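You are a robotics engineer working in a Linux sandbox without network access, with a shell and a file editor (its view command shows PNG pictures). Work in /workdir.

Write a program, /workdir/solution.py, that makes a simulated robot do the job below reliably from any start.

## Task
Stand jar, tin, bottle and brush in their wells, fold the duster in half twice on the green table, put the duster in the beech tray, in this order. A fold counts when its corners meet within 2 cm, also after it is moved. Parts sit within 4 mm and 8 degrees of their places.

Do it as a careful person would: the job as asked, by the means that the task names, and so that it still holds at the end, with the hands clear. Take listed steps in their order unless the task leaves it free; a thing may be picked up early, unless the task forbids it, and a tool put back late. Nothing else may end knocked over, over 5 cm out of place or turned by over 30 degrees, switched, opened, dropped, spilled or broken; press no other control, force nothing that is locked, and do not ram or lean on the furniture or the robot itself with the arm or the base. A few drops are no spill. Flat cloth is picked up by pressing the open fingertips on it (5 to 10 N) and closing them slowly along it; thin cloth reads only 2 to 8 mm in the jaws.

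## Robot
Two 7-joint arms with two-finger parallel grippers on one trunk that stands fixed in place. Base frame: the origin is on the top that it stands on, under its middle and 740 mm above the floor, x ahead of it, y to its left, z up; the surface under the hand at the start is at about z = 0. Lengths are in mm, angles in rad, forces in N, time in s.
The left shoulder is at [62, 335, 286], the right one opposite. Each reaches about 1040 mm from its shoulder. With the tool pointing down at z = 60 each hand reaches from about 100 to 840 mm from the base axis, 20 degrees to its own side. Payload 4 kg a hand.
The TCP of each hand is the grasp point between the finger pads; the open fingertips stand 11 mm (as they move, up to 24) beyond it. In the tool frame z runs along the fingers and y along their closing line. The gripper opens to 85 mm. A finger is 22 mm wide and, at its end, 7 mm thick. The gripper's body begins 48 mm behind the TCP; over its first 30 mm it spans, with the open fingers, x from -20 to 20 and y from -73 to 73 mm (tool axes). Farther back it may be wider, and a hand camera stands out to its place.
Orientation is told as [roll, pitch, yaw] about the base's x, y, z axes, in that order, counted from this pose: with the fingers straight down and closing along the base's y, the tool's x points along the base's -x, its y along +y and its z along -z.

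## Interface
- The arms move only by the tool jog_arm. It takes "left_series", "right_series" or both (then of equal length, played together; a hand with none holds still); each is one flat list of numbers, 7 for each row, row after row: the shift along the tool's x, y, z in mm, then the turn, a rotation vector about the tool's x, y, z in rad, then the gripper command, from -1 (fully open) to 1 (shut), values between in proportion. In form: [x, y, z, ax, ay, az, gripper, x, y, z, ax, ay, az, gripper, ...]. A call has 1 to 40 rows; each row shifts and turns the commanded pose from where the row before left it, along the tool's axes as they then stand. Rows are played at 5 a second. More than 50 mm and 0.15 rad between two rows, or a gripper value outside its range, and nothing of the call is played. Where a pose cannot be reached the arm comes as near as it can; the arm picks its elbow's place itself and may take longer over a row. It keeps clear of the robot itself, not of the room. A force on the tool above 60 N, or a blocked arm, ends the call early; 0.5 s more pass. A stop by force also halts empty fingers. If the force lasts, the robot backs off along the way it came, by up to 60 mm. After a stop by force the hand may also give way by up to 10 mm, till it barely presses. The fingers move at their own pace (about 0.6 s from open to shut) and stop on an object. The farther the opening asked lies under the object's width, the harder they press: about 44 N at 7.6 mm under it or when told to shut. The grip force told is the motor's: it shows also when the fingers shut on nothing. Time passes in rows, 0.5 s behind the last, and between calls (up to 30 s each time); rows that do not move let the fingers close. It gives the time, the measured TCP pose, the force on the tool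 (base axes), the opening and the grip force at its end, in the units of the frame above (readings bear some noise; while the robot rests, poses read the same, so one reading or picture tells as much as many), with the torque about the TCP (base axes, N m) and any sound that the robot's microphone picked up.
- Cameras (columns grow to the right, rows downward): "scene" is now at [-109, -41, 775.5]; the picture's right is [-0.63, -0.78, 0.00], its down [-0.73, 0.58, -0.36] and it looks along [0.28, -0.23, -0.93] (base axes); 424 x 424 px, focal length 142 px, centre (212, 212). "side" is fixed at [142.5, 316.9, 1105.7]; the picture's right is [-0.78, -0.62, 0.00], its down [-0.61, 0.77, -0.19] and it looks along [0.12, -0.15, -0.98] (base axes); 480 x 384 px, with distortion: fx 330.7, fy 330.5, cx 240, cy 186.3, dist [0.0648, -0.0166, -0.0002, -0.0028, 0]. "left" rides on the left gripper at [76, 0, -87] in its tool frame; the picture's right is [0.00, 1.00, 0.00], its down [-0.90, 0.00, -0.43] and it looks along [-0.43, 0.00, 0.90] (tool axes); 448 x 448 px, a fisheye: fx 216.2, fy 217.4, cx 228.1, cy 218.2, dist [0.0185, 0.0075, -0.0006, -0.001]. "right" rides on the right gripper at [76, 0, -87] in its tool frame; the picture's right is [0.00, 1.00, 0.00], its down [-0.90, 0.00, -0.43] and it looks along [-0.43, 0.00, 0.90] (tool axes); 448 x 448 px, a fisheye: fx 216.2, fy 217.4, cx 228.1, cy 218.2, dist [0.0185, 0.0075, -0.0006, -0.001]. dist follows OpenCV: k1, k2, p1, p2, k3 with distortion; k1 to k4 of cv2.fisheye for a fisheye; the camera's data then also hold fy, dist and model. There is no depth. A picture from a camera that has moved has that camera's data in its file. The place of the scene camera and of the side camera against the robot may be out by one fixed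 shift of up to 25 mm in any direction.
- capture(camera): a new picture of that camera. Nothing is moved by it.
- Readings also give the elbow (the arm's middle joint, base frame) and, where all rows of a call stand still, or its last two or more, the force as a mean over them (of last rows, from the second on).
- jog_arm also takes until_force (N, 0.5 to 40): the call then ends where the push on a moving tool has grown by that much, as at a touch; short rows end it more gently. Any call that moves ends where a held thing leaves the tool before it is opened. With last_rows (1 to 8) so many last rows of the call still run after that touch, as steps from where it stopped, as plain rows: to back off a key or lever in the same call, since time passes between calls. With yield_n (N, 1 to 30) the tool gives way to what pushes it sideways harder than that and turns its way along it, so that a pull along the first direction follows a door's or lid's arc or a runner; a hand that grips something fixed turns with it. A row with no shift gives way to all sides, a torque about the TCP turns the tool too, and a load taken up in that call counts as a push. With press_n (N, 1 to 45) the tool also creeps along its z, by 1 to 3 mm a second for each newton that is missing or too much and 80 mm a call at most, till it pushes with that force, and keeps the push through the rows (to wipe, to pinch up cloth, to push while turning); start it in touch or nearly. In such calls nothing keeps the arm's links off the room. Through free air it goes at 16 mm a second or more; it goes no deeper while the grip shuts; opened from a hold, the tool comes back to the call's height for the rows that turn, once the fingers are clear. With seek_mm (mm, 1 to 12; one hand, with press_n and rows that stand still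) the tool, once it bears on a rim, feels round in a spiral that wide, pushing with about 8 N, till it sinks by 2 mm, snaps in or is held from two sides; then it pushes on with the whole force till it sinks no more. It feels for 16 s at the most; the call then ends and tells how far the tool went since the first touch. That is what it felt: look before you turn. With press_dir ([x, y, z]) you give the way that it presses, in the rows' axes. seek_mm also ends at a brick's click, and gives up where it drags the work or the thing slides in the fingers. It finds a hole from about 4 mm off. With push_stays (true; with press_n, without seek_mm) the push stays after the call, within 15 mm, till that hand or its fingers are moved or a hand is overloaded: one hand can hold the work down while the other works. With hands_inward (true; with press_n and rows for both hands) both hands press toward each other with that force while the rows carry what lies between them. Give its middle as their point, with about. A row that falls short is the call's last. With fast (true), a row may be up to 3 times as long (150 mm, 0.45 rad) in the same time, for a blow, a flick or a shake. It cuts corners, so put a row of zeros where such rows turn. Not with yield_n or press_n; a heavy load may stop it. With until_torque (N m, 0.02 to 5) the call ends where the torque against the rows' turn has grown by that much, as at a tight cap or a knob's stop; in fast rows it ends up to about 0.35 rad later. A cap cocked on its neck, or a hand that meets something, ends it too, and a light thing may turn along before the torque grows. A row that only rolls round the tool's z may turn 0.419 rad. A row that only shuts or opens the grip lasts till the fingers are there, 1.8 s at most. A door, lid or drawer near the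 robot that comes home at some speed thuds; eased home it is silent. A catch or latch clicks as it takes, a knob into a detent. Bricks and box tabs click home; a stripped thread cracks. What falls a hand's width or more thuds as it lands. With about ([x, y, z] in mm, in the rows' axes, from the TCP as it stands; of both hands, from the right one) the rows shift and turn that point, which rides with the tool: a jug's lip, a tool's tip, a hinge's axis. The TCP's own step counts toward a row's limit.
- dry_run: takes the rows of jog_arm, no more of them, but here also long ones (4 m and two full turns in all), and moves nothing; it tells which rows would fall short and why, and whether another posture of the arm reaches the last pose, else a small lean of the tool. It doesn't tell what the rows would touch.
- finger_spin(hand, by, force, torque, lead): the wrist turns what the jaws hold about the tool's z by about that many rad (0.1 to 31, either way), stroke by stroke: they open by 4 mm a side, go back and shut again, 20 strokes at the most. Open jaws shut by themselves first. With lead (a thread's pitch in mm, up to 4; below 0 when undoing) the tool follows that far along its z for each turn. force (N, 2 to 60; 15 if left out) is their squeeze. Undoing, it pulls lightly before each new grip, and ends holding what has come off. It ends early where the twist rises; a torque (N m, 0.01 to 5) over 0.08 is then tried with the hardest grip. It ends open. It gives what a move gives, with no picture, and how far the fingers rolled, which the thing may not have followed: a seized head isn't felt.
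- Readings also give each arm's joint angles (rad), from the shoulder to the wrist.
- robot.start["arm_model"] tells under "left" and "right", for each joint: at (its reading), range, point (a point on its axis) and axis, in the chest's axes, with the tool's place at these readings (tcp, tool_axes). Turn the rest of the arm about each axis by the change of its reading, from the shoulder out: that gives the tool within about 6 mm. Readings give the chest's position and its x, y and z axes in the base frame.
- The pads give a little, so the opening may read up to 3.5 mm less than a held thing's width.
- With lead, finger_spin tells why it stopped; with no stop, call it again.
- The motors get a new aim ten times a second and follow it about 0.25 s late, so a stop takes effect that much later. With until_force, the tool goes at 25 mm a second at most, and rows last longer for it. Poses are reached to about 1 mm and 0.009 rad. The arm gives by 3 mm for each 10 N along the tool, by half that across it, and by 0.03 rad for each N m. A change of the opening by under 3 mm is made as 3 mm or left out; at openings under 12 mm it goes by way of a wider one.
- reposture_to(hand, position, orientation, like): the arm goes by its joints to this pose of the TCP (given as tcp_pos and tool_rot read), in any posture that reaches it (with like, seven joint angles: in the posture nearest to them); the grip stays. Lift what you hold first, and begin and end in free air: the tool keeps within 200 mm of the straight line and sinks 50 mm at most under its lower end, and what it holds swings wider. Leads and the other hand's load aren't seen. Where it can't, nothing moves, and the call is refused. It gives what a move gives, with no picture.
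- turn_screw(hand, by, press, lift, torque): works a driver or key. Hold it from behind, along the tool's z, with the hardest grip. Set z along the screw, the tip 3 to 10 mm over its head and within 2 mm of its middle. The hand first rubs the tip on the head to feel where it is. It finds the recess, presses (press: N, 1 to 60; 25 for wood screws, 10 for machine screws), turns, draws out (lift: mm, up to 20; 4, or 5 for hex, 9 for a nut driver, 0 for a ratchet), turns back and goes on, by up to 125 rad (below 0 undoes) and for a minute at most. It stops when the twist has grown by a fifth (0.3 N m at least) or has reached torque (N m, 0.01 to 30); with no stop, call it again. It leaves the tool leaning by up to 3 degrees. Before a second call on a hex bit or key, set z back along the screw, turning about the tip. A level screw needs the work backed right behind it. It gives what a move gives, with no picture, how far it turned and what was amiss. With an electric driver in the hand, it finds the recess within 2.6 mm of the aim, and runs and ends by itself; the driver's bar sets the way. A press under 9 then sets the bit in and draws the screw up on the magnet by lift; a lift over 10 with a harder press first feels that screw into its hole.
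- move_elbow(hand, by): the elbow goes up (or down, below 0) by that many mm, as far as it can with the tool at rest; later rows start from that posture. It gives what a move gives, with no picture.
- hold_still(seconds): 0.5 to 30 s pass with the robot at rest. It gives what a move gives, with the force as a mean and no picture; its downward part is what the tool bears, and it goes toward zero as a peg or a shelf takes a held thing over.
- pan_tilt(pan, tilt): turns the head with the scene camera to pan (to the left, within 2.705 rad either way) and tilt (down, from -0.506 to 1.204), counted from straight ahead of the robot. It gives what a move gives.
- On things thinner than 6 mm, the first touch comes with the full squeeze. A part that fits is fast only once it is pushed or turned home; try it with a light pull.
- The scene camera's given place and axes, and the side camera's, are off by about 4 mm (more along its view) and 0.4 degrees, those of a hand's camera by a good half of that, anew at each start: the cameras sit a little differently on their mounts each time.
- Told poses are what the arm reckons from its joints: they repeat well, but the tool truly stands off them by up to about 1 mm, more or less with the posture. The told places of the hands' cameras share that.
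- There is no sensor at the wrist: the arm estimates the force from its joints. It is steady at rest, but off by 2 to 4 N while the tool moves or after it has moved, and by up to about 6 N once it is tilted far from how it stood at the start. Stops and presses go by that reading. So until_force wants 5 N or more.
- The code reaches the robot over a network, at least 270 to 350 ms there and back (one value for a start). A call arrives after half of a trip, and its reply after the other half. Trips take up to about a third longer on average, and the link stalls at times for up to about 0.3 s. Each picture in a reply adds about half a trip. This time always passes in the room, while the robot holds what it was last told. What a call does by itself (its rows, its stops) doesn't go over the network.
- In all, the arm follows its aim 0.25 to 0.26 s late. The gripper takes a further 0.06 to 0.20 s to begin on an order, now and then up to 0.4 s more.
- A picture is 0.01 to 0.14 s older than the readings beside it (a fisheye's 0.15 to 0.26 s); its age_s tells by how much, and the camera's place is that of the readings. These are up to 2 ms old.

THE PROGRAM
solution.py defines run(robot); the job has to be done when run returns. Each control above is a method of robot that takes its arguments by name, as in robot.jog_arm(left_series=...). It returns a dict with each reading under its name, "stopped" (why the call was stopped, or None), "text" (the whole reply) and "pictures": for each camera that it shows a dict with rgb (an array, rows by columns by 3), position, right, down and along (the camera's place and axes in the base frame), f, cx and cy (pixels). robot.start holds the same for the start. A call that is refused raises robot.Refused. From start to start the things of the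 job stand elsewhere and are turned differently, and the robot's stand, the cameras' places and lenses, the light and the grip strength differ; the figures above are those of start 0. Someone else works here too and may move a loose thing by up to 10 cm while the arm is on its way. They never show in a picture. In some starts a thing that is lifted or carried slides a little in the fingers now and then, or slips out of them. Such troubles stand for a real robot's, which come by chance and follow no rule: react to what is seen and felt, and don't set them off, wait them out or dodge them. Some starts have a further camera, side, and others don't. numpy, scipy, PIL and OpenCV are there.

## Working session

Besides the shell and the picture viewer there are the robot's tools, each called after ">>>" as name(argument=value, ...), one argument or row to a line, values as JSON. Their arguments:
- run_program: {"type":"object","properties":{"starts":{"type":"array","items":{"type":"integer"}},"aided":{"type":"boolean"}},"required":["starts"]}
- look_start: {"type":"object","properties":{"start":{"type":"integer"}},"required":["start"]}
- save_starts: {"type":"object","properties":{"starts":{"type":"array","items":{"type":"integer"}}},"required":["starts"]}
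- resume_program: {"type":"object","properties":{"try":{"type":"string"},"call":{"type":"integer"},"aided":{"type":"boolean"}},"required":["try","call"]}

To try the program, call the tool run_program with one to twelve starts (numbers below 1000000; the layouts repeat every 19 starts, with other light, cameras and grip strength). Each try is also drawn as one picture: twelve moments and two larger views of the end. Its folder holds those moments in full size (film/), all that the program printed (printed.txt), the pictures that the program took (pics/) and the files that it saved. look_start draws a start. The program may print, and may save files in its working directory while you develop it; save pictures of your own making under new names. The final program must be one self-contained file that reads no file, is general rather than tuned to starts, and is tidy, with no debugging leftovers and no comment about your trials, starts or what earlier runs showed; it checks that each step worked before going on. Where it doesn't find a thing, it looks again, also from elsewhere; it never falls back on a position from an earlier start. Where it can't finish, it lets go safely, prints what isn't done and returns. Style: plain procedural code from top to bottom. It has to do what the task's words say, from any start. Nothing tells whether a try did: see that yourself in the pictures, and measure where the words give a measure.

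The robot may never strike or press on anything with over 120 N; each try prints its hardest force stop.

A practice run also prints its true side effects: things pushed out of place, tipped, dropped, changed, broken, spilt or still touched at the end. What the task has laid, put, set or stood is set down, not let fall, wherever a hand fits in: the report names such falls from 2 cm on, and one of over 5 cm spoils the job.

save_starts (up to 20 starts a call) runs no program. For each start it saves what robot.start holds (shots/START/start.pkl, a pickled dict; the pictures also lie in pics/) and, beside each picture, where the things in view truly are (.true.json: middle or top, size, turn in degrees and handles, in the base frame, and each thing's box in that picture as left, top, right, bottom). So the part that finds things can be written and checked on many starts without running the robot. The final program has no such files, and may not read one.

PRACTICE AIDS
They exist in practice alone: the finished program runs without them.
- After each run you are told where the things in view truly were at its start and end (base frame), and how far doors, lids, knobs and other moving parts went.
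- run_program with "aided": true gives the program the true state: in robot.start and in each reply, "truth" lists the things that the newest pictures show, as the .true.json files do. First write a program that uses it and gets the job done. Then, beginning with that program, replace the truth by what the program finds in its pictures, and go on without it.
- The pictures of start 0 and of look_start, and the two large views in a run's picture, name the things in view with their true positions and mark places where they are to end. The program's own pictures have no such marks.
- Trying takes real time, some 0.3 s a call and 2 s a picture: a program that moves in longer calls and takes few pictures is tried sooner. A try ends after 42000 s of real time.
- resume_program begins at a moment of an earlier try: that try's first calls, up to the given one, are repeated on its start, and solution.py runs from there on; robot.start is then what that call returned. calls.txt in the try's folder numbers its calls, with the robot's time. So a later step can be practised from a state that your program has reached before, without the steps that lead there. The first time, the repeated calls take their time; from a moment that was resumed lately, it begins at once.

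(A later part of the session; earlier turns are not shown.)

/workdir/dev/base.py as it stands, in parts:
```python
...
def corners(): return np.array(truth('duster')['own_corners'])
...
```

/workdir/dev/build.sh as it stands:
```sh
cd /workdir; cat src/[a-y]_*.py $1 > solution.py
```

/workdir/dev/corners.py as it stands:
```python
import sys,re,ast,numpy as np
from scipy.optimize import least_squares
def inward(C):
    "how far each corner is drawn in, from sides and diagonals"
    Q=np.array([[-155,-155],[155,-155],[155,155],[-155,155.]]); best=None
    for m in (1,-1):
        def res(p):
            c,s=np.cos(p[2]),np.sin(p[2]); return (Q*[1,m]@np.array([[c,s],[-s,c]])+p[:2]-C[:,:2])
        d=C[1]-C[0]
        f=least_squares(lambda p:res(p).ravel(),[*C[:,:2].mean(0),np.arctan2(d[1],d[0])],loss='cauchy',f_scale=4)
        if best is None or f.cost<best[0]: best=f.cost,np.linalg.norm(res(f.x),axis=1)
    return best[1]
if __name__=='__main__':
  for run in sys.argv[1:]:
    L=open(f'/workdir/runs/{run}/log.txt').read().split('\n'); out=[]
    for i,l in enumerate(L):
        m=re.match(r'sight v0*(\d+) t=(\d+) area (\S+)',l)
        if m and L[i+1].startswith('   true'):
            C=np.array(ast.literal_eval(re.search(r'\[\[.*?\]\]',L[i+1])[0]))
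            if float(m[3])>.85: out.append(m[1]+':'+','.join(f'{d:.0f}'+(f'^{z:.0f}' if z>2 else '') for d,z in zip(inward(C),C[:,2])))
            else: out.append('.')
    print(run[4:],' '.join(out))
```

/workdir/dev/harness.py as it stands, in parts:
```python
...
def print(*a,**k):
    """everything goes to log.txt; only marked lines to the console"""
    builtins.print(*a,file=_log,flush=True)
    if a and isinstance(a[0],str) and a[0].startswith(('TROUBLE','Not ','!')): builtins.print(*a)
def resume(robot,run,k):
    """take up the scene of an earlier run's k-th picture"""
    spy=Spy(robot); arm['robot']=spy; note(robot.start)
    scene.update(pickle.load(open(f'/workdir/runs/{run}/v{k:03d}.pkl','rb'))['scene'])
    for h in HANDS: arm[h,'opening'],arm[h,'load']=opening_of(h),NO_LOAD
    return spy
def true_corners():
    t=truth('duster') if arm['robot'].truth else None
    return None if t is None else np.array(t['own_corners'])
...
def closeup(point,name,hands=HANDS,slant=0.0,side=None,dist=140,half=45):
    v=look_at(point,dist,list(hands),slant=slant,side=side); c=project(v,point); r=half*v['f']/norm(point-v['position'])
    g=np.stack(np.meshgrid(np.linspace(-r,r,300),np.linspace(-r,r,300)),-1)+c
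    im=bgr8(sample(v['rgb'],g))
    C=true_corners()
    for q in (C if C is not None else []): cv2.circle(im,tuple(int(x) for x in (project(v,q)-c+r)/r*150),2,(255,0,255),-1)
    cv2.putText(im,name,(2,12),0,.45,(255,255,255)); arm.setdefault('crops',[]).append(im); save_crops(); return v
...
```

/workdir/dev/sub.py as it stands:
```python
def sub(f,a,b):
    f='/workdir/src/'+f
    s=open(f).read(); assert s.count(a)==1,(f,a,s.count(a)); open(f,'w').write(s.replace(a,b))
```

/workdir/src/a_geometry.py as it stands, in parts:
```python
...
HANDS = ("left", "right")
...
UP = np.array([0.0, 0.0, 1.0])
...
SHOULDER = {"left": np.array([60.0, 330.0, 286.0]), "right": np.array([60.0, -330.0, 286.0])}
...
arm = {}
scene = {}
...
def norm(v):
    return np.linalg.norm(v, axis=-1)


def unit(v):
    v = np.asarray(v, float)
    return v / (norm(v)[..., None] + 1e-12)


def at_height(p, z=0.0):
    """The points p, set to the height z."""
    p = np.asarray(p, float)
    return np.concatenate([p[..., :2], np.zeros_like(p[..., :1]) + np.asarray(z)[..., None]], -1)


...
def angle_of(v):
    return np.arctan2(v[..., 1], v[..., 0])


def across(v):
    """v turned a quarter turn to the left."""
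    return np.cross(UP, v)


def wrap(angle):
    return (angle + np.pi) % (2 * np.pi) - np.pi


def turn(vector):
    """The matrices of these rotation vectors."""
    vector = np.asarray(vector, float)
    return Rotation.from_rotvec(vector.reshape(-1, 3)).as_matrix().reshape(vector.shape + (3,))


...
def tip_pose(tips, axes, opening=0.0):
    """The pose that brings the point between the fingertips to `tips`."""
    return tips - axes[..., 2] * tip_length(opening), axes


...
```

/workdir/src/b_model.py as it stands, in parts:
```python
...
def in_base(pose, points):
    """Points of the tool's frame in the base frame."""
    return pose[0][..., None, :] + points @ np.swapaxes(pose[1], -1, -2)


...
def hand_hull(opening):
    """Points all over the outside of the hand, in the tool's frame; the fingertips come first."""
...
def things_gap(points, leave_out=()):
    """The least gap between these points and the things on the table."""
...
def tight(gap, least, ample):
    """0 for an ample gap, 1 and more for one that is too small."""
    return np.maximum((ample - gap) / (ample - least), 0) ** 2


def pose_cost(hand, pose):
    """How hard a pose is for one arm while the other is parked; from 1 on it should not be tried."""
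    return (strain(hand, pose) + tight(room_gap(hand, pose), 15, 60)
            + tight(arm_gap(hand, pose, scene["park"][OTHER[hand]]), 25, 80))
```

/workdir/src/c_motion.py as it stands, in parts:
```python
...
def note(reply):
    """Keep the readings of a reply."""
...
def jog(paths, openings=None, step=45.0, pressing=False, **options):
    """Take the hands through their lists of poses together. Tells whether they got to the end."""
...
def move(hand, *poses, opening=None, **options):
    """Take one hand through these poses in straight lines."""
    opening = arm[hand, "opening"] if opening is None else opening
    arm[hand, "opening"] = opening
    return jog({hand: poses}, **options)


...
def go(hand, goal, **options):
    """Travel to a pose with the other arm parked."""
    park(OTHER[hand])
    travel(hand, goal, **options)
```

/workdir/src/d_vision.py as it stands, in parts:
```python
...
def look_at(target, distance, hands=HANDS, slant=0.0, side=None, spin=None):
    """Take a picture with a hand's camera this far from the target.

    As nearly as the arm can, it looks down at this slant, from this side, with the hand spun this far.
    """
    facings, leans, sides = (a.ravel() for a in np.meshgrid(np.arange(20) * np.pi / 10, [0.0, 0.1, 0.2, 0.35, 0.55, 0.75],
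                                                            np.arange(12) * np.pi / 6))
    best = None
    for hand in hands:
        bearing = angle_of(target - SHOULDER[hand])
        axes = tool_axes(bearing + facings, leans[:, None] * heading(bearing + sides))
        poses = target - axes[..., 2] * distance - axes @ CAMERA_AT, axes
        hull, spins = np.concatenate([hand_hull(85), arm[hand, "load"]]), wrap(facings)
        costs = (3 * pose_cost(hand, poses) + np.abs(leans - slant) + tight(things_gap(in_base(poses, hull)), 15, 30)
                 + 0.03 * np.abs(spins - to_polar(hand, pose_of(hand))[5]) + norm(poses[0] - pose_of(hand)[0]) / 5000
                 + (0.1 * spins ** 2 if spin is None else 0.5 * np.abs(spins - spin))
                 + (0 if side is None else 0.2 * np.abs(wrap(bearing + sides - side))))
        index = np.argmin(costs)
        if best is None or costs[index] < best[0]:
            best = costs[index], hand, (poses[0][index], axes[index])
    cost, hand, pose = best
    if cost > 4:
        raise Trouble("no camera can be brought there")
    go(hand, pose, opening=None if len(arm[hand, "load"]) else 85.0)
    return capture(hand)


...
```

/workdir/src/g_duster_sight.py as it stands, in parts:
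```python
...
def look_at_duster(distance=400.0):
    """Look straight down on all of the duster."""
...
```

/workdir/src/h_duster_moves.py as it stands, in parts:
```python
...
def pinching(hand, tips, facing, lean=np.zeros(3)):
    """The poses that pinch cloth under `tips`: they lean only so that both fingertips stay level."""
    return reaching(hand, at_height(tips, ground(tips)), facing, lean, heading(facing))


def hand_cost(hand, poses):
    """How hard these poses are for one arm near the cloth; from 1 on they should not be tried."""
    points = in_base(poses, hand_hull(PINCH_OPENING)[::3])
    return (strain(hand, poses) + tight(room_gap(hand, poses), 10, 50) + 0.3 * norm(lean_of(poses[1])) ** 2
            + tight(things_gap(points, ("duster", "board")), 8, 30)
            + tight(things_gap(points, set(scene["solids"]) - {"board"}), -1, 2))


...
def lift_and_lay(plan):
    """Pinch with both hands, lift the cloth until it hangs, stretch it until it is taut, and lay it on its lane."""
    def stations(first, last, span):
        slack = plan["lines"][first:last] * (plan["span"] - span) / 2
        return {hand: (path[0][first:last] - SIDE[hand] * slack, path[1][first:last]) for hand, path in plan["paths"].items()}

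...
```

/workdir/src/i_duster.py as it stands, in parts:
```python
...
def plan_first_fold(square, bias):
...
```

```bash
cd /workdir; ls runs/036_start1 runs/037_start11; cat runs/037_start11/log.txt | tail -8 | cut -c1-250; tail -5 runs/037_start11/calls.txt | cut -c1-300; python3 -c "
import cv2,numpy as np
a=cv2.imread('runs/036_start1/crops.png');b=cv2.imread('runs/037_start11/crops.png');cv2.imwrite('out/t.png',np.vstack([a,b]))"
```

```text
runs/036_start1:
calls.txt
crops.png
film
film.png
log.txt
pics
printed.txt
s001.png
solution.py
v001.pkl
v002.pkl
v003.pkl
v004.pkl
v005.pkl
v006.pkl
v007.pkl
v008.pkl
v009.pkl
v010.pkl
v011.pkl

runs/037_start11:
calls.txt
crops.png
film
film.png
log.txt
pics
printed.txt
s001.png
solution.py
v001.pkl
v002.pkl
v003.pkl
v004.pkl
v005.pkl
v006.pkl
v007.pkl
v008.pkl
sight v001 t=817 area 0.97 whole True [(1.02, [433.0, -41.0]), (1.02, [174.0, -2.0]), (1.01, [387.0, -296.0]), (0.8, [131.0, -257.0])]
   true [[461.0, -23.0, 8.0], [403.0, -304.0, 1.0], [113.0, -278.0, 9.0], [152.0, 24.0, 1.0]] 0.94 gaps [287, 431, 291, 313, 413, 305]
! [[461.0, -23.0, 8.0], [403.0, -304.0, 1.0], [113.0, -278.0, 9.0], [152.0, 24.0, 1.0]]
   [17] jog_arm t=853.6 ['stops so far: 1, the hardest at 68 N', 'stopped in row 14 (right hand): the force on the tool passed its limit at 68 N (the readings are from after the stop); the commanded pose is now the measured one']
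256 844.0 s jog_arm
257 844.4 s capture
258 848.5 s jog_arm
259 848.9 s capture
260 853.6 s jog_arm
```

View /workdir/out/t.png

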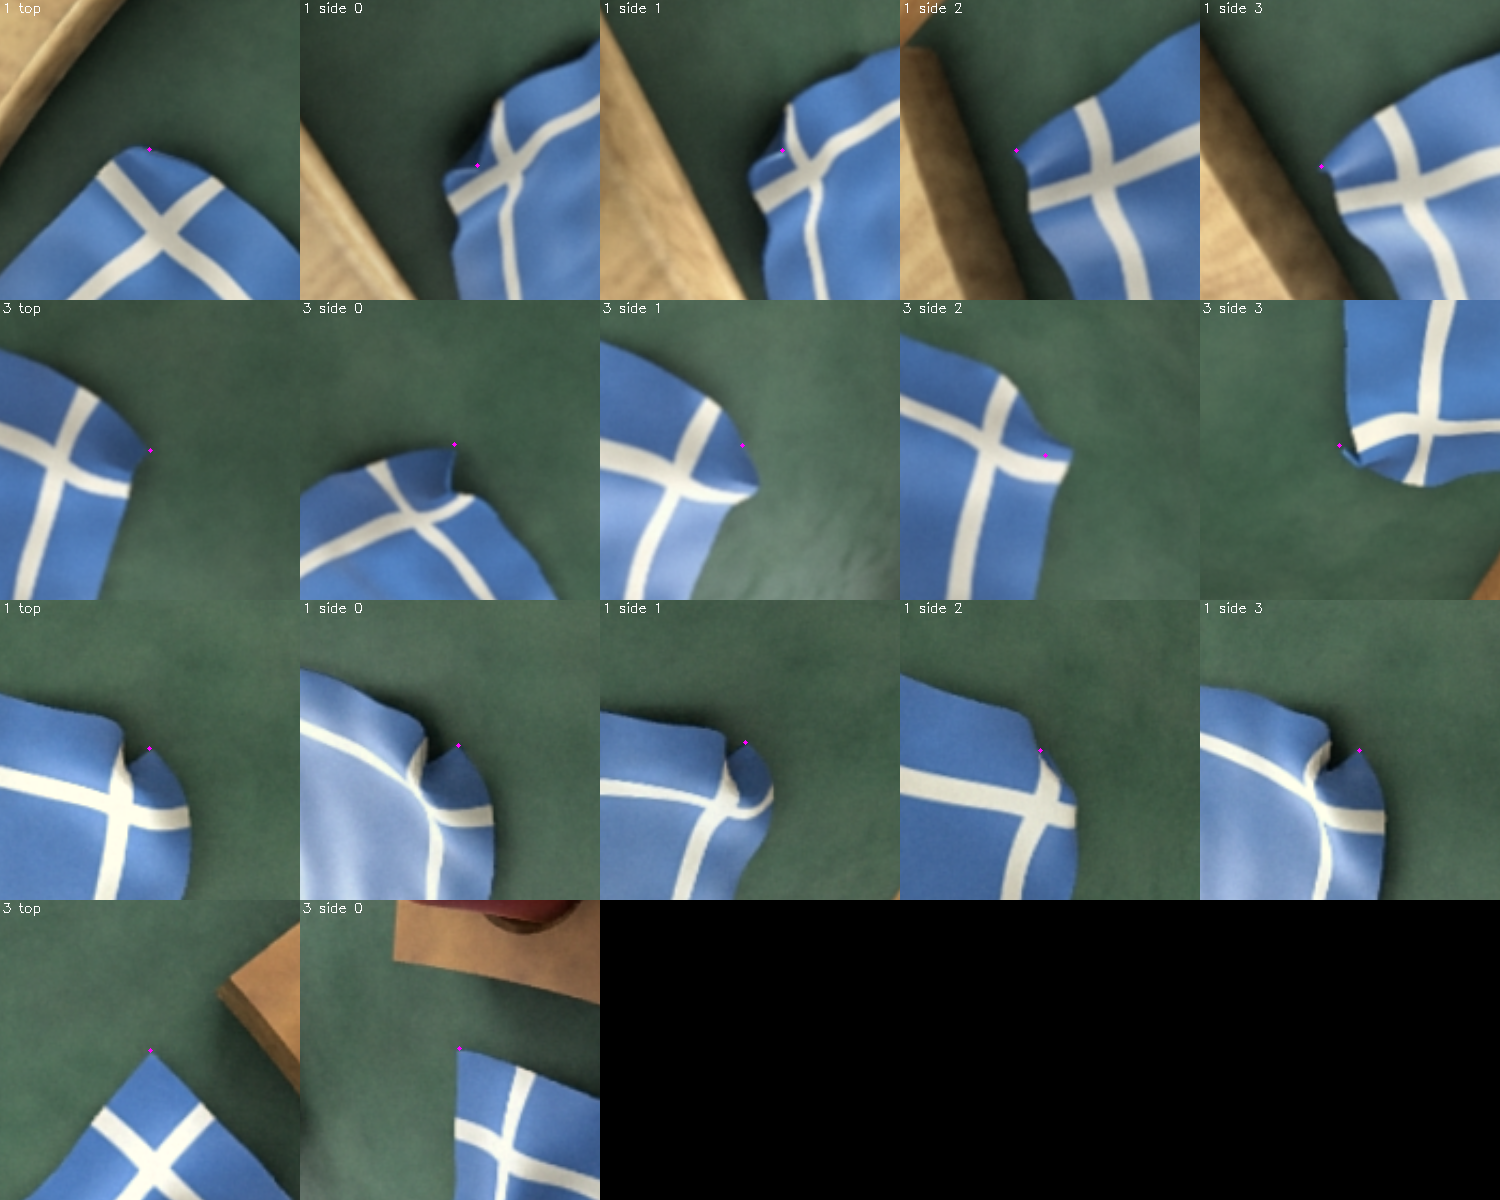

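View /workdir/runs/037_start11/film.png

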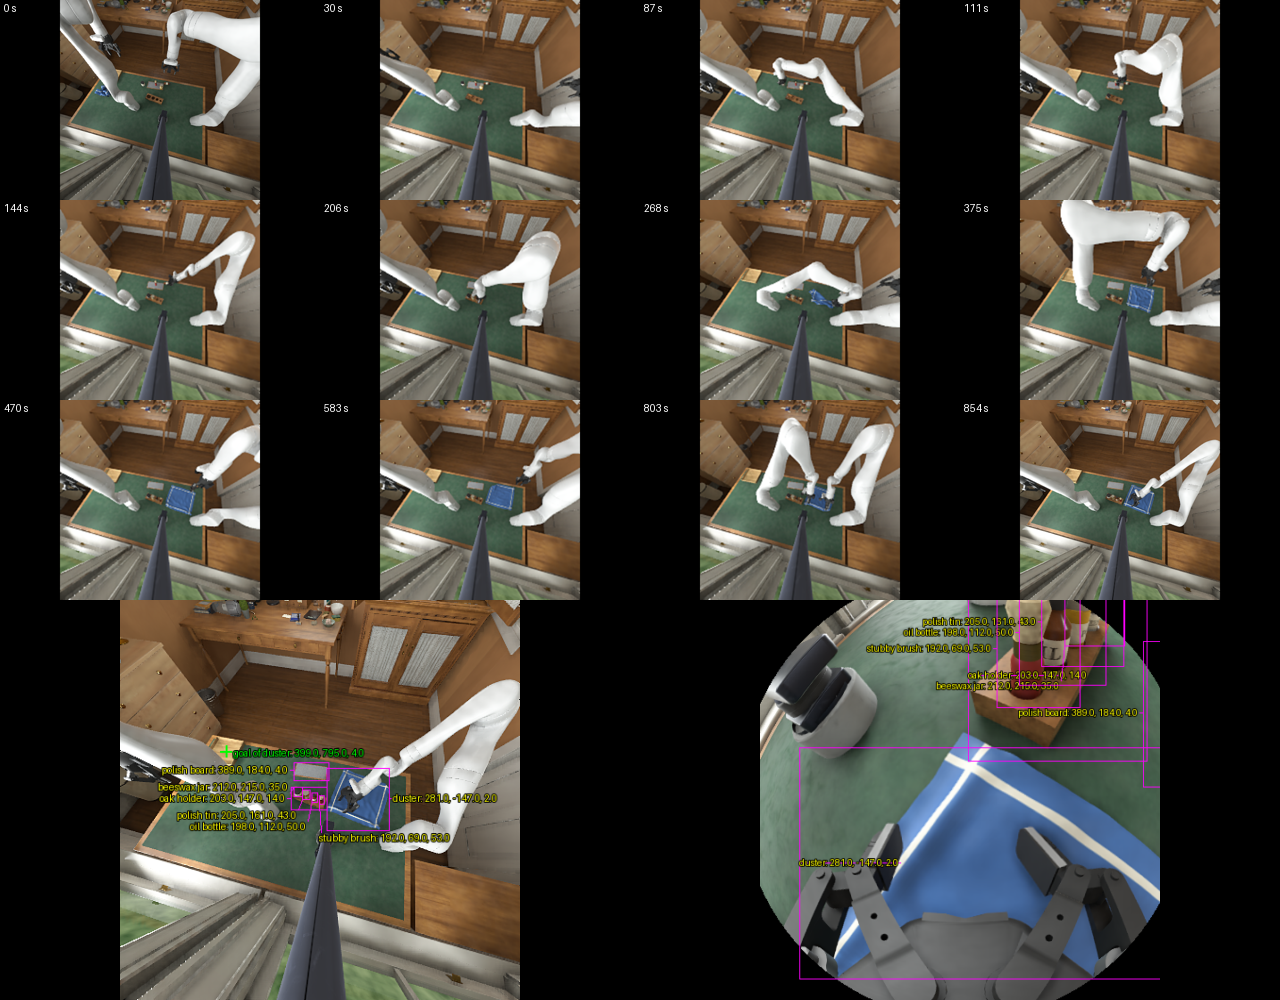

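```bash
cd /workdir; python3 - <<'E'
exec(open('/workdir/dev/sub.py').read())
sub('d_vision.py','''        hull, spins = np.concatenate([hand_hull(85), arm[hand, "load"]]), wrap(facings)
        costs = (3 * pose_cost(hand, poses) + np.abs(leans - slant) + tight(things_gap(in_base(poses, hull)), 15, 30)
''','''        points, spins = in_base(poses, np.concatenate([hand_hull(85), arm[hand, "load"]])), wrap(facings)
        costs = (3 * pose_cost(hand, poses) + np.abs(leans - slant)
                 + tight(np.minimum(things_gap(points), points[..., 2].min(-1)), 15, 30)
''')
E
cat > dev/x9.py <<'E'
def smooth(start,way,length=78.,depth=1.0):
    """press shut fingertips at start, open them so that one stays and the other strokes along way"""
    opts=[]
    for hand in HANDS:
        for spin in (np.pi/2,-np.pi/2):
            p=pinching(hand,start+way*length/2,np.array(angle_of(way)+spin))
            opts.append((float(hand_cost(hand,p))+0.03*wrap(angle_of(way)+spin-angle_of(start-SHOULDER[hand]))**2,hand,p[1]))
    cost,hand,axes=min(opts,key=lambda o:o[0])
    at=lambda o,h: tip_pose(start+way*o/2+UP*(h+11*abs(axes[2,0])),axes,o)
    go(hand,at(0,60),opening=0.,lowest=80.)
    move(hand,at(0,14)); jog({hand:[at(0,-depth)]},pressing=True,until_force=14)
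    F=[arm['readings'][hand+'_contact_force'][2]]
    for os in (np.linspace(0,length,15)[1:8],np.linspace(0,length,15)[8:]):
        jog({hand:[at(o,-depth) for o in os]},{hand:list(os)},pressing=True); F.append(arm['readings'][hand+'_contact_force'][2])
    move(hand,at(length,60)); print('!  smooth',hand,round(cost,2),F)
def state(tag):
    s=look_at_duster(); C=true_corners(); scene['solids'].pop('duster'); keep=s['box']
    print('!',tag,'in',inward(C).round(),'z',C[:,2]); arm['box']=keep; return C
exec(open('/workdir/dev/corners.py').read().split("if __name__")[0])
def run(robot):
    t=robot.start['time_s']
    spy=resume(robot,*(('035_start1',55) if t>830 else ('035_start11',42))); spy.quiet=True
    C=state('first'); mid=at_height(C.mean(0))
    ideal={1:at_height(C[0]+C[2]-mid*2+0)}
    d=unit(at_height(C[2]-C[0])); mid=at_height(C[0]+C[2])/2
    for i in ((1,3) if t>830 else (1,)):
        out=across(d)*np.sign(across(d)@(C[i]-mid)); K=mid+out*219
        closeup(at_height(K-out*15,5),f'{i} before',dist=170)
        for n,ang in enumerate((0,0.5,-0.5)):
            w=turn(UP*ang)@out
            smooth(K-w*75,w)
            closeup(at_height(K-out*15,5),f'{i} stroke {n}',dist=170); C2=true_corners(); print('! ',i,n,inward(C2).round(),C2[:,2])
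    scene['solids']['duster']=arm['box'],60.
    # hang from the middle line and look at the corners in the air and after the lay
    sight=look_at_duster(); C=at_height(true_corners()); d=unit(C[2]-C[0]); mid=(C[0]+C[2])/2
    sq=np.array([mid+x*188 for x in (d,across(d),-d,-across(d))])
    p=plan_first_fold(sq,5.); lift_and_lay(p); look_at_duster(340.); C=true_corners()
    print('! half',[round(float(norm(C[i]-C[j]))) for i in range(4) for j in range(i)],C.tolist(),p['way'])
    for i in (1,3): closeup(at_height(C[i],5),f'{i} half',dist=200)
E
sh dev/build.sh "dev/harness.py dev/x9.py"
```

```text
(no output)
```

>>> resume_program(
  try="035_start11",
  call=243,
  aided=true,
)

```text
start 11: the program ran to its end; ended at 939 s after 48 calls; force stops 0; side effects: none; picture: runs/038_start11/film.png
truly, at the start (base frame, mm): oak holder middle [202.0, 147.0, 14.0], turned -98.0 degrees; beeswax jar middle [367.0, 343.0, 27.0], turned -50.0 degrees; polish tin middle [367.0, 101.0, 43.0], turned 75.0 degrees; oil bottle middle [447.0, 40.0, 15.0], turned -172.0 degrees; stubby brush middle [394.0, 178.0, 53.0], turned -104.0 degrees; duster middle [140.0, 775.0, 23.0], its own corners [[94.0, 778.0, 1.0], [145.0, 854.0, 5.0], [211.0, 844.0, 2.0], [98.0, 695.0, 4.0]], 17% lying open; green table top [115.0, 260.0, 0.0], turned 90.0 degrees; beech tray top [399.0, 795.0, 4.0], turned 92.0 degrees; polish board middle [389.0, 184.0, 4.0], turned 94.0 degrees; beech tray middle [399.0, 795.0, 13.0], turned 92.0 degrees
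truly, at the end (base frame, mm): oak holder middle [203.0, 147.0, 14.0], turned -98.0 degrees; beeswax jar middle [212.0, 215.0, 35.0], turned 76.0 degrees; polish tin middle [205.0, 161.0, 43.0], turned 111.0 degrees; oil bottle middle [198.0, 112.0, 50.0], turned 174.0 degrees; stubby brush middle [192.0, 69.0, 53.0], turned -83.0 degrees; duster middle [370.0, -108.0, 4.0], its own corners [[360.0, 63.0, 1.0], [275.0, -218.0, 14.0], [246.0, -230.0, 16.0], [350.0, 63.0, 5.0]], 50% lying open; green table top [115.0, 260.0, 0.0], turned 90.0 degrees; beech tray top [399.0, 795.0, 4.0], turned 92.0 degrees; polish board middle [389.0, 184.0, 4.0], turned 94.0 degrees
! first in [ 2. 26. 10.  3.] z [8. 1. 9. 1.]
!  smooth right 0.01 [4.1, 5.7, 5.4]
!  1 0 [ 2. 21.  2.  2.] [8. 1. 8. 1.]
!  smooth right 0.03 [6.5, 8.9, 5.9]
!  1 1 [ 2. 22.  2.  2.] [8. 1. 8. 1.]
!  smooth right 0.0 [5.5, 5.0, 3.7]
!  1 2 [ 2. 22.  7.  1.] [8. 1. 8. 1.]
! half [294, 315, 31, 11, 291, 311] [[360.0, 63.0, 1.0], [275.0, -218.0, 14.0], [246.0, -230.0, 16.0], [350.0, 63.0, 5.0]] [ 0.93969262 -0.34202014  0.        ]
```

>>> resume_program(
  try="035_start1",
  call=291,
  aided=true,
)

```text
start 1: the program ran to its end; ended at 1063 s after 77 calls; force stops 0; side effects: none; picture: runs/039_start1/film.png
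truly, at the start (base frame, mm): oak holder middle [326.0, -272.0, 14.0], turned 83.0 degrees; beeswax jar middle [436.0, -104.0, 27.0], turned -14.0 degrees; polish tin middle [444.0, -311.0, 43.0], turned -168.0 degrees; oil bottle middle [575.0, -342.0, 15.0], turned 86.0 degrees; stubby brush middle [504.0, -205.0, 53.0], turned -139.0 degrees; duster middle [265.0, 373.0, 24.0], its own corners [[215.0, 388.0, 1.0], [294.0, 465.0, 8.0], [338.0, 424.0, 1.0], [242.0, 317.0, 30.0]], 18% lying open; green table top [215.0, -190.0, 0.0], turned 90.0 degrees; beech tray top [463.0, 300.0, 4.0], turned 99.0 degrees; beech tray middle [463.0, 300.0, 13.0], turned 99.0 degrees; polish board middle [479.0, -272.0, 4.0], turned 86.0 degrees
truly, at the end (base frame, mm): oak holder middle [326.0, -274.0, 14.0], turned 83.0 degrees; beeswax jar middle [319.0, -343.0, 35.0], turned 9.0 degrees; polish tin middle [325.0, -287.0, 43.0], turned -87.0 degrees; oil bottle middle [331.0, -240.0, 50.0], turned 37.0 degrees; stubby brush middle [336.0, -196.0, 53.0], turned 109.0 degrees; duster middle [407.0, 35.0, 3.0], its own corners [[554.0, -43.0, 7.0], [536.0, -71.0, 1.0], [238.0, -23.0, 4.0], [248.0, 19.0, 3.0]], 54% lying open; green table top [215.0, -190.0, 0.0], turned 90.0 degrees; beech tray top [463.0, 300.0, 4.0], turned 99.0 degrees; beech tray middle [463.0, 300.0, 13.0], turned 99.0 degrees
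! first in [ 0. 17.  0. 20.] z [ 5. 18.  5.  1.]
!  smooth left 0.0 [5.1, 7.5, 7.0]
!  1 0 [ 2. 14.  1. 10.] [ 8. 20.  1.  1.]
!  smooth left 0.0 [6.4, 7.2, 7.4]
!  1 1 [ 2. 36.  7.  4.] [ 6. 16.  1.  1.]
!  smooth left 0.06 [7.0, 6.2, 6.7]
!  1 2 [ 1. 25. 48. 31.] [11. 15.  1.  1.]
!  smooth right 0.1 [3.9, 5.1, 3.8]
!  3 0 [ 1. 25. 48. 31.] [11. 15.  1.  1.]
!  smooth left 0.02 [4.8, 4.3, 4.5]
!  3 1 [ 1. 25. 48. 31.] [11. 15.  1.  1.]
!  smooth left 0.0 [4.3, 2.7, 4.2]
!  3 2 [ 1. 25. 48. 31.] [11. 15.  1.  1.]
! half [34, 317, 302, 312, 302, 43] [[554.0, -43.0, 7.0], [536.0, -71.0, 1.0], [238.0, -23.0, 4.0], [248.0, 19.0, 3.0]] [0.17364818 0.98480775 0.        ]
```

```bash
cd /workdir; python3 -c "
import cv2,numpy as np
a=cv2.imread('runs/038_start11/crops.png');b=cv2.imread('runs/039_start1/crops.png');cv2.imwrite('out/t.png',cv2.resize(np.vstack([a,b]),None,fx=.8,fy=.8,interpolation=cv2.INTER_AREA))"
```

```text
(no output)
```

View /workdir/out/t.png

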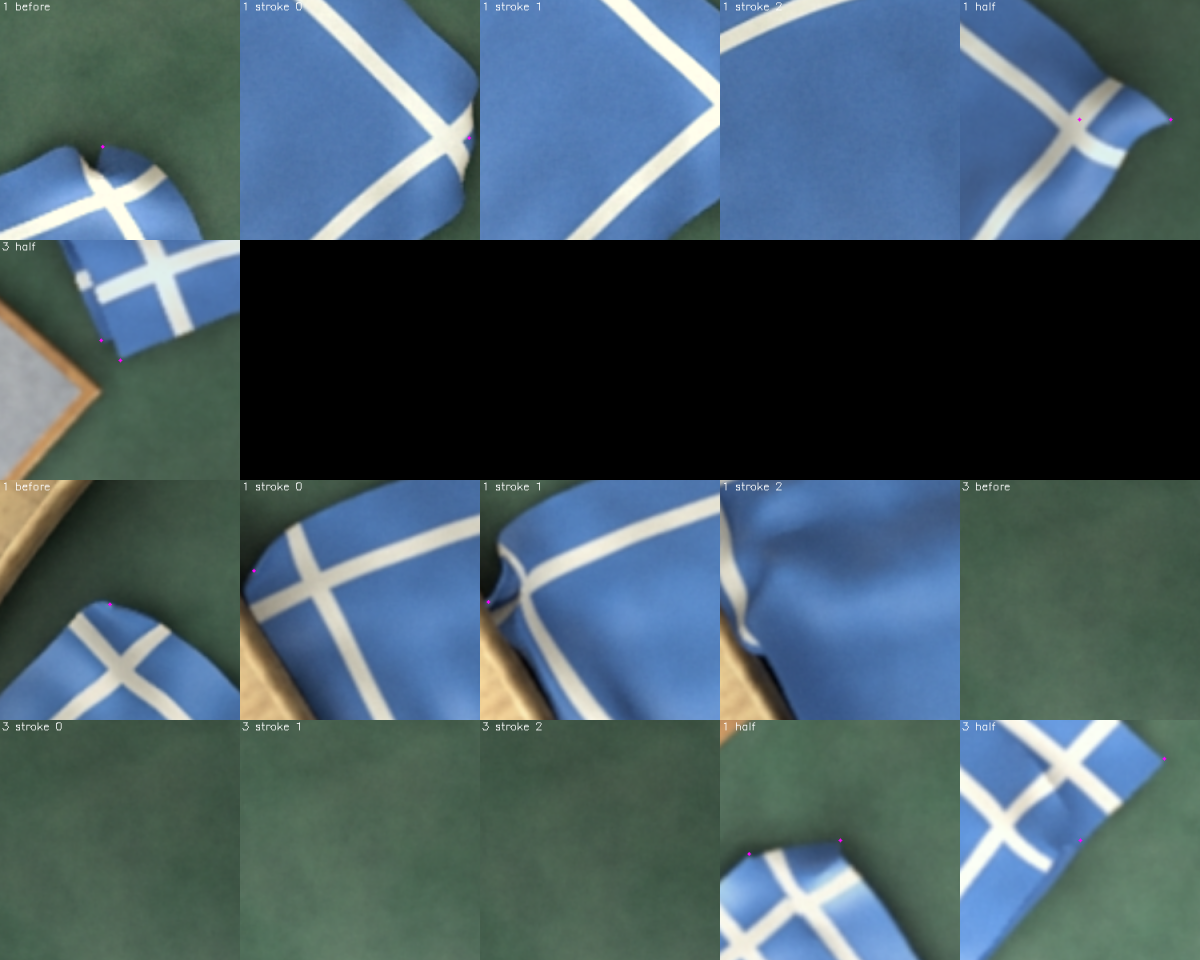

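```bash
cd /workdir; cat > dev/pinchdist.py <<'E'
import sys,re,ast,numpy as np
sys.path.insert(0,'/workdir/dev'); from corners import inward
for run in sys.argv[1:]:
    L=open(f'/workdir/runs/{run}/log.txt').read().split('\n'); out=[]; C=None
    for i,l in enumerate(L):
        m=re.match(r'sight v0*(\d+) t=(\d+) area (\S+)',l)
        if m and L[i+1].startswith('   true'):
            C=np.array(ast.literal_eval(re.search(r'\[\[.*?\]\]',L[i+1])[0])); d=inward(C)
            out.append(f'\n {m[1]} a{m[3]} '+(' '.join(f'{d[k]:.0f}^{C[k,2]:.0f}' for k in (1,3)) if float(m[3])>.8 else f'z{C[1,2]:.0f} z{C[3,2]:.0f}'))
        elif l.startswith('pair') and C is not None:
            P=np.array(ast.literal_eval(re.search(r'\[\[.*?\]\]',l)[0])); out.append(f'P{l.split()[2]} '+str([int(np.linalg.norm((P-C[k])[:,:2],axis=1).min()) for k in (1,3)]))
        elif l.startswith('hang') and C is not None:
            P=np.array([float(x) for x in re.search(r'\[(.*?)\]',l)[1].split()]); out.append('H '+str([int(np.linalg.norm((P-C[k])[:2])) for k in (1,3)]))
        elif l.startswith('lifted'): out.append(l[7:].replace(' ',''))
        elif '== flat' in l: break
    print(run,' '.join(out))
E
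python3 dev/pinchdist.py 035_start1 035_start10 035_start11 035_start5 035_start4
```

```text
035_start1 
 42 a0.19 z8 z30 H [65, 132] [0.0] 
 43 a0.19 z28 z30 H [219, 38] [3.6] 
 44 a0.35 z1 z37 H [54, 270] [2.8] 
 45 a0.33 z3 z13 P148 [15, 9] [2.0,2.8] 
 46 a0.48 z6 z1 P206 [33, 185] [1.6,3.2] 
 47 a0.86 76^3 40^1 P206 [198, 37] [2.0,2.0] 
 48 a0.91 51^15 40^1 P204 [282, 13] [2.4,2.8] 
 49 a0.95 12^15 32^1 P200 [50, 268] [2.0,0.0] 
 51 a0.99 20^15 12^1 P206 [47, 277] [2.4,2.0] 
 52 a0.98 29^16 7^1 P206 [282, 57] [2.0,2.0] 
 53 a0.97 18^16 13^2 P200 [50, 276] [2.0,2.0] 
 54 a0.96 39^22 1^1 P200 [257, 47] [2.0,2.4] 
 55 a0.99 17^18 20^1
035_start10 
 28 a0.15 z8 z1 H [24, 134] [2.4] 
 29 a0.33 z1 z3 P108 [168, 58] [1.9,0.0] 
 30 a0.34 z1 z2 H [253, 57] [2.4] 
 31 a0.38 z5 z1 P156 [183, 60] [3.2,2.4] 
 32 a0.67 z6 z2 P184 [61, 224] [2.4,1.9] 
 33 a0.80 z5 z2 P196 [59, 253] [1.9,3.2] 
 34 a0.77 z1 z2 P196 [14, 243] [2.7,1.9] 
 35 a0.93 52^1 2^2 P196 [247, 61] [1.9,1.9] 
 36 a0.91 64^1 16^1 P204 [19, 269] [1.6,3.2] 
 37 a0.98 29^6 1^1 P204 [26, 290] [2.4,2.4] 
 38 a0.97 18^3 6^1 P206 [274, 59] [2.4,1.9] 
 39 a1.00 11^11 2^1
035_start11 
 31 a0.18 z5 z4 H [92, 142] [2.3] 
 32 a0.37 z5 z1 H [254, 146] [1.9] 
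 33 a0.41 z18 z1 P200 [45, 40] [2.3,2.3] 
 34 a0.94 43^1 2^2 P200 [259, 60] [1.5,1.9] 
 35 a1.00 4^1 15^1 P204 [291, 38] [2.3,2.3] 
 36 a0.99 10^1 14^2 P200 [57, 276] [1.5,1.9] 
 37 a0.96 64^7 50^2 P206 [236, 59] 
 38 a0.97 64^7 50^2 P196 [218, 56] [2.3,1.9] 
 39 a0.94 38^3 57^1 P204 [22, 278] [1.9,2.7] 
 40 a0.96 59^1 3^1 P204 [9, 286] [4.9,1.9] 
 41 a0.96 49^1 1^1 P206 [259, 60] [1.9,1.9] 
 42 a0.97 26^1 3^1
035_start5 
 31 a0.23 z3 z14 H [119, 147] [2.9] 
 33 a0.34 z8 z1 P206 [20, 84] [2.2,1.4] 
 34 a0.63 z10 z1 P152 [255, 59] [2.2,2.5] 
 35 a0.82 74^3 87^1 P204 [46, 233] [2.2,2.5] 
 36 a0.85 25^3 76^1 P200 [269, 41] [2.2,2.5] 
 37 a0.86 74^3 52^1 P200 [63, 263] [0.0,2.5] 
 39 a0.86 70^3 53^1 P200 [56, 262] [0.7,2.5] 
 40 a0.37 z5 z1 P124 [94, 164] [2.5,2.2] 
 41 a0.63 z3 z1 P144 [166, 45] [1.4,6.5] 
 42 a0.68 z22 z1 P206 [237, 31] [2.5,2.2] 
 43 a0.99 26^12 35^1 P206 [43, 256] [2.5,1.4] 
 44 a0.99 54^14 11^1 P204 [45, 275] [2.2,1.4] 
 45 a0.99 29^18 8^1 P200 [272, 52] [2.5,2.5] 
 46 a0.99 18^16 28^1
035_start4 
 31 a0.15 z5 z11 H [173, 30] [2.0] 
 32 a0.54 z-84 z2 P196 [215, 58] [2.0,2.0] 
 33 a0.91 1^2 5^1 P200 [77, 282] [1.6,2.0] 
 34 a0.87 73^1 2^1 P196 [265, 63] [2.0,2.0] 
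 35 a0.94 1^2 6^2 P200 [60, 288] [2.0,2.0] 
 36 a0.92 10^1 1^2 P200 [282, 60] [2.0,1.6] 
 37 a0.93 2^2 20^1 P206 [288, 57] [2.4,2.0] 
 38 a0.98 1^2 12^1
```

```bash
cd /workdir; cat > dev/x9.py <<'E'
exec(open('/workdir/dev/corners.py').read().split("if __name__")[0])
def finger(point,way):
    opts=[]
    for hand in HANDS:
        for spin in (np.pi/2,-np.pi/2):
            p=pinching(hand,point,np.array(angle_of(way)+spin))
            opts.append((float(hand_cost(hand,p))+0.03*wrap(angle_of(way)+spin-angle_of(point-SHOULDER[hand]))**2,hand,p[1]))
    cost,hand,axes=min(opts,key=lambda o:o[0])
    return hand,(lambda s,h: tip_pose(point+way*s+UP*(h+11*abs(axes[2,0])),axes,0.))
def ideal(i):
    C=at_height(true_corners()); d=unit(C[2]-C[0]); mid=(C[0]+C[2])/2
    out=across(d)*np.sign(across(d)@(C[i]-mid)); return mid+out*219,out
def tell(tag,i):
    K,out=ideal(i); closeup(at_height(K-out*15,5),tag,dist=170); C=true_corners(); print('!',tag,inward(C).round(),C[:,2],arm.get('F'))
def press(i,stations,hold):
    K,out=ideal(i); hand,at=finger(K,out)
    go(hand,at(stations[0][0],60),opening=0.,lowest=80.)
    jog({hand:[at(*s) for s in stations]},pressing=True,step=6.)
    note(arm['robot'].hold_still(seconds=hold)); arm['F']=arm['readings'][hand+'_contact_force']
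    move(hand,at(stations[-1][0],60))
def run(robot):
    t=robot.start['time_s']
    spy=resume(robot,*(('035_start1',55) if t>830 else ('035_start11',42))); spy.quiet=True
    s=look_at_duster(); scene['solids'].pop('duster')
    tell('before',1)
    if t>830:
        press(1,[(-45,8),(-40,4),(-14,4),(-14,0)],0.5); tell('light',1)
        press(1,[(-45,8),(-40,4),(-14,4),(-14,-4)],10.); tell('hard',1)
    else:
        press(1,[(-5,22),(-22,4),(-26,0)],0.5); tell('light',1)
        press(1,[(-5,22),(-20,4),(-22,-4)],10.); tell('hard',1)
    note(robot.hold_still(seconds=30)); tell('30s',1)
    scene['solids']['duster']=s['box'],60.
    sight=look_at_duster(); C=at_height(true_corners()); d=unit(C[2]-C[0]); mid=(C[0]+C[2])/2
    sq=np.array([mid+x*188 for x in (d,across(d),-d,-across(d))])
    p=plan_first_fold(sq,5.); lift_and_lay(p); look_at_duster(340.); C=true_corners()
    print('! half',[round(float(norm(C[i]-C[j]))) for i in range(4) for j in range(i)],C.tolist(),p['way'])
    closeup(at_height(C[1],5),f'half',dist=200)
E
sh dev/build.sh "dev/harness.py dev/x9.py"
```

```text
(no output)
```

>>> resume_program(
  try="035_start1",
  call=291,
  aided=true,
)

```text
start 1: the program crashed; ended at 977 s after 29 calls; force stops 0; side effects: flannel is still touched; picture: runs/040_start1/film.png
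truly, at the start (base frame, mm): oak holder middle [326.0, -272.0, 14.0], turned 83.0 degrees; beeswax jar middle [436.0, -104.0, 27.0], turned -14.0 degrees; polish tin middle [444.0, -311.0, 43.0], turned -168.0 degrees; oil bottle middle [575.0, -342.0, 15.0], turned 86.0 degrees; stubby brush middle [504.0, -205.0, 53.0], turned -139.0 degrees; duster middle [265.0, 373.0, 24.0], its own corners [[215.0, 388.0, 1.0], [294.0, 465.0, 8.0], [338.0, 424.0, 1.0], [242.0, 317.0, 30.0]], 18% lying open; green table top [215.0, -190.0, 0.0], turned 90.0 degrees; beech tray top [463.0, 300.0, 4.0], turned 99.0 degrees; beech tray middle [463.0, 300.0, 13.0], turned 99.0 degrees; polish board middle [479.0, -272.0, 4.0], turned 86.0 degrees
truly, at the end (base frame, mm): oak holder middle [326.0, -274.0, 14.0], turned 83.0 degrees; beeswax jar middle [319.0, -343.0, 35.0], turned 9.0 degrees; polish tin middle [325.0, -287.0, 43.0], turned -87.0 degrees; oil bottle middle [331.0, -240.0, 50.0], turned 37.0 degrees; stubby brush middle [336.0, -196.0, 53.0], turned 109.0 degrees; duster middle [379.0, 15.0, 5.0], its own corners [[541.0, -117.0, 5.0], [527.0, 150.0, 15.0], [221.0, 161.0, 1.0], [229.0, -120.0, 1.0]], 89% lying open; green table top [215.0, -190.0, 0.0], turned 90.0 degrees; beech tray top [463.0, 300.0, 4.0], turned 99.0 degrees; beech tray middle [463.0, 300.0, 13.0], turned 99.0 degrees; polish board middle [479.0, -272.0, 4.0], turned 86.0 degrees
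! before [ 0. 17.  0. 20.] [ 5. 18.  5.  1.] None
! light [ 1. 11.  1. 21.] [ 5. 16.  5.  1.] [0.3, 0.9, 4.4]
! hard [ 0. 10.  1. 21.] [ 5. 16.  5.  1.] [-0.6, 0.6, 11.9]
! 30s [ 0. 10.  1. 21.] [ 5. 16.  5.  1.] [-0.6, 0.6, 11.9]
Traceback (most recent call last):
  File "solution.py", line 2010, in run
    p=plan_first_fold(sq,5.); lift_and_lay(p); look_at_duster(340.); C=true_corners()
                              ~~~~~~~~~~~~^^^
  File "solution.py", line 1670, in lift_and_lay
    pinch(plan["take"], plan["depth"])
    ~~~~~^^^^^^^^^^^^^^^^^^^^^^^^^^^^^
  File "solution.py", line 1525, in pinch
    raise Trouble(f"the {hand} hand has not caught the duster")
<run_path>.Trouble: the right hand has not caught the duster
```

>>> resume_program(
  try="035_start11",
  call=243,
  aided=true,
)

```text
start 11: the program ran to its end; ended at 940 s after 36 calls; force stops 0; side effects: none; picture: runs/041_start11/film.png
truly, at the start (base frame, mm): oak holder middle [202.0, 147.0, 14.0], turned -98.0 degrees; beeswax jar middle [367.0, 343.0, 27.0], turned -50.0 degrees; polish tin middle [367.0, 101.0, 43.0], turned 75.0 degrees; oil bottle middle [447.0, 40.0, 15.0], turned -172.0 degrees; stubby brush middle [394.0, 178.0, 53.0], turned -104.0 degrees; duster middle [140.0, 775.0, 23.0], its own corners [[94.0, 778.0, 1.0], [145.0, 854.0, 5.0], [211.0, 844.0, 2.0], [98.0, 695.0, 4.0]], 17% lying open; green table top [115.0, 260.0, 0.0], turned 90.0 degrees; beech tray top [399.0, 795.0, 4.0], turned 92.0 degrees; polish board middle [389.0, 184.0, 4.0], turned 94.0 degrees; beech tray middle [399.0, 795.0, 13.0], turned 92.0 degrees
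truly, at the end (base frame, mm): oak holder middle [203.0, 147.0, 14.0], turned -98.0 degrees; beeswax jar middle [212.0, 215.0, 35.0], turned 76.0 degrees; polish tin middle [205.0, 161.0, 43.0], turned 111.0 degrees; oil bottle middle [198.0, 112.0, 50.0], turned 174.0 degrees; stubby brush middle [192.0, 69.0, 53.0], turned -83.0 degrees; duster middle [408.0, -143.0, 3.0], its own corners [[337.0, -300.0, 1.0], [348.0, -281.0, 3.0], [331.0, 14.0, 9.0], [347.0, 15.0, 1.0]], 49% lying open; green table top [115.0, 260.0, 0.0], turned 90.0 degrees; beech tray top [399.0, 795.0, 4.0], turned 92.0 degrees; polish board middle [389.0, 184.0, 4.0], turned 94.0 degrees
! before [ 2. 26. 10.  3.] [8. 1. 9. 1.] None
! light [ 2. 25. 10.  3.] [8. 1. 9. 1.] [0.8, 0.1, 3.5]
! hard [ 2. 26. 10.  3.] [8. 1. 9. 1.] [-1.0, -2.4, 12.1]
! 30s [ 2. 26. 10.  3.] [8. 1. 9. 1.] [-1.0, -2.4, 12.1]
! half [22, 314, 296, 315, 296, 18] [[337.0, -300.0, 1.0], [348.0, -281.0, 3.0], [331.0, 14.0, 9.0], [347.0, 15.0, 1.0]] [1. 0. 0.]
```

```bash
cd /workdir; cat > dev/cat.py <<'E'
import cv2,numpy as np,sys
ims=[cv2.imread(f'/workdir/runs/{r}/crops.png') for r in sys.argv[2:]]; s=float(sys.argv[1])
cv2.imwrite('/workdir/out/t.png',cv2.resize(np.vstack(ims),None,fx=s,fy=s,interpolation=cv2.INTER_AREA))
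E
python3 dev/cat.py .8 040_start1 041_start11
```

```text
(no output)
```

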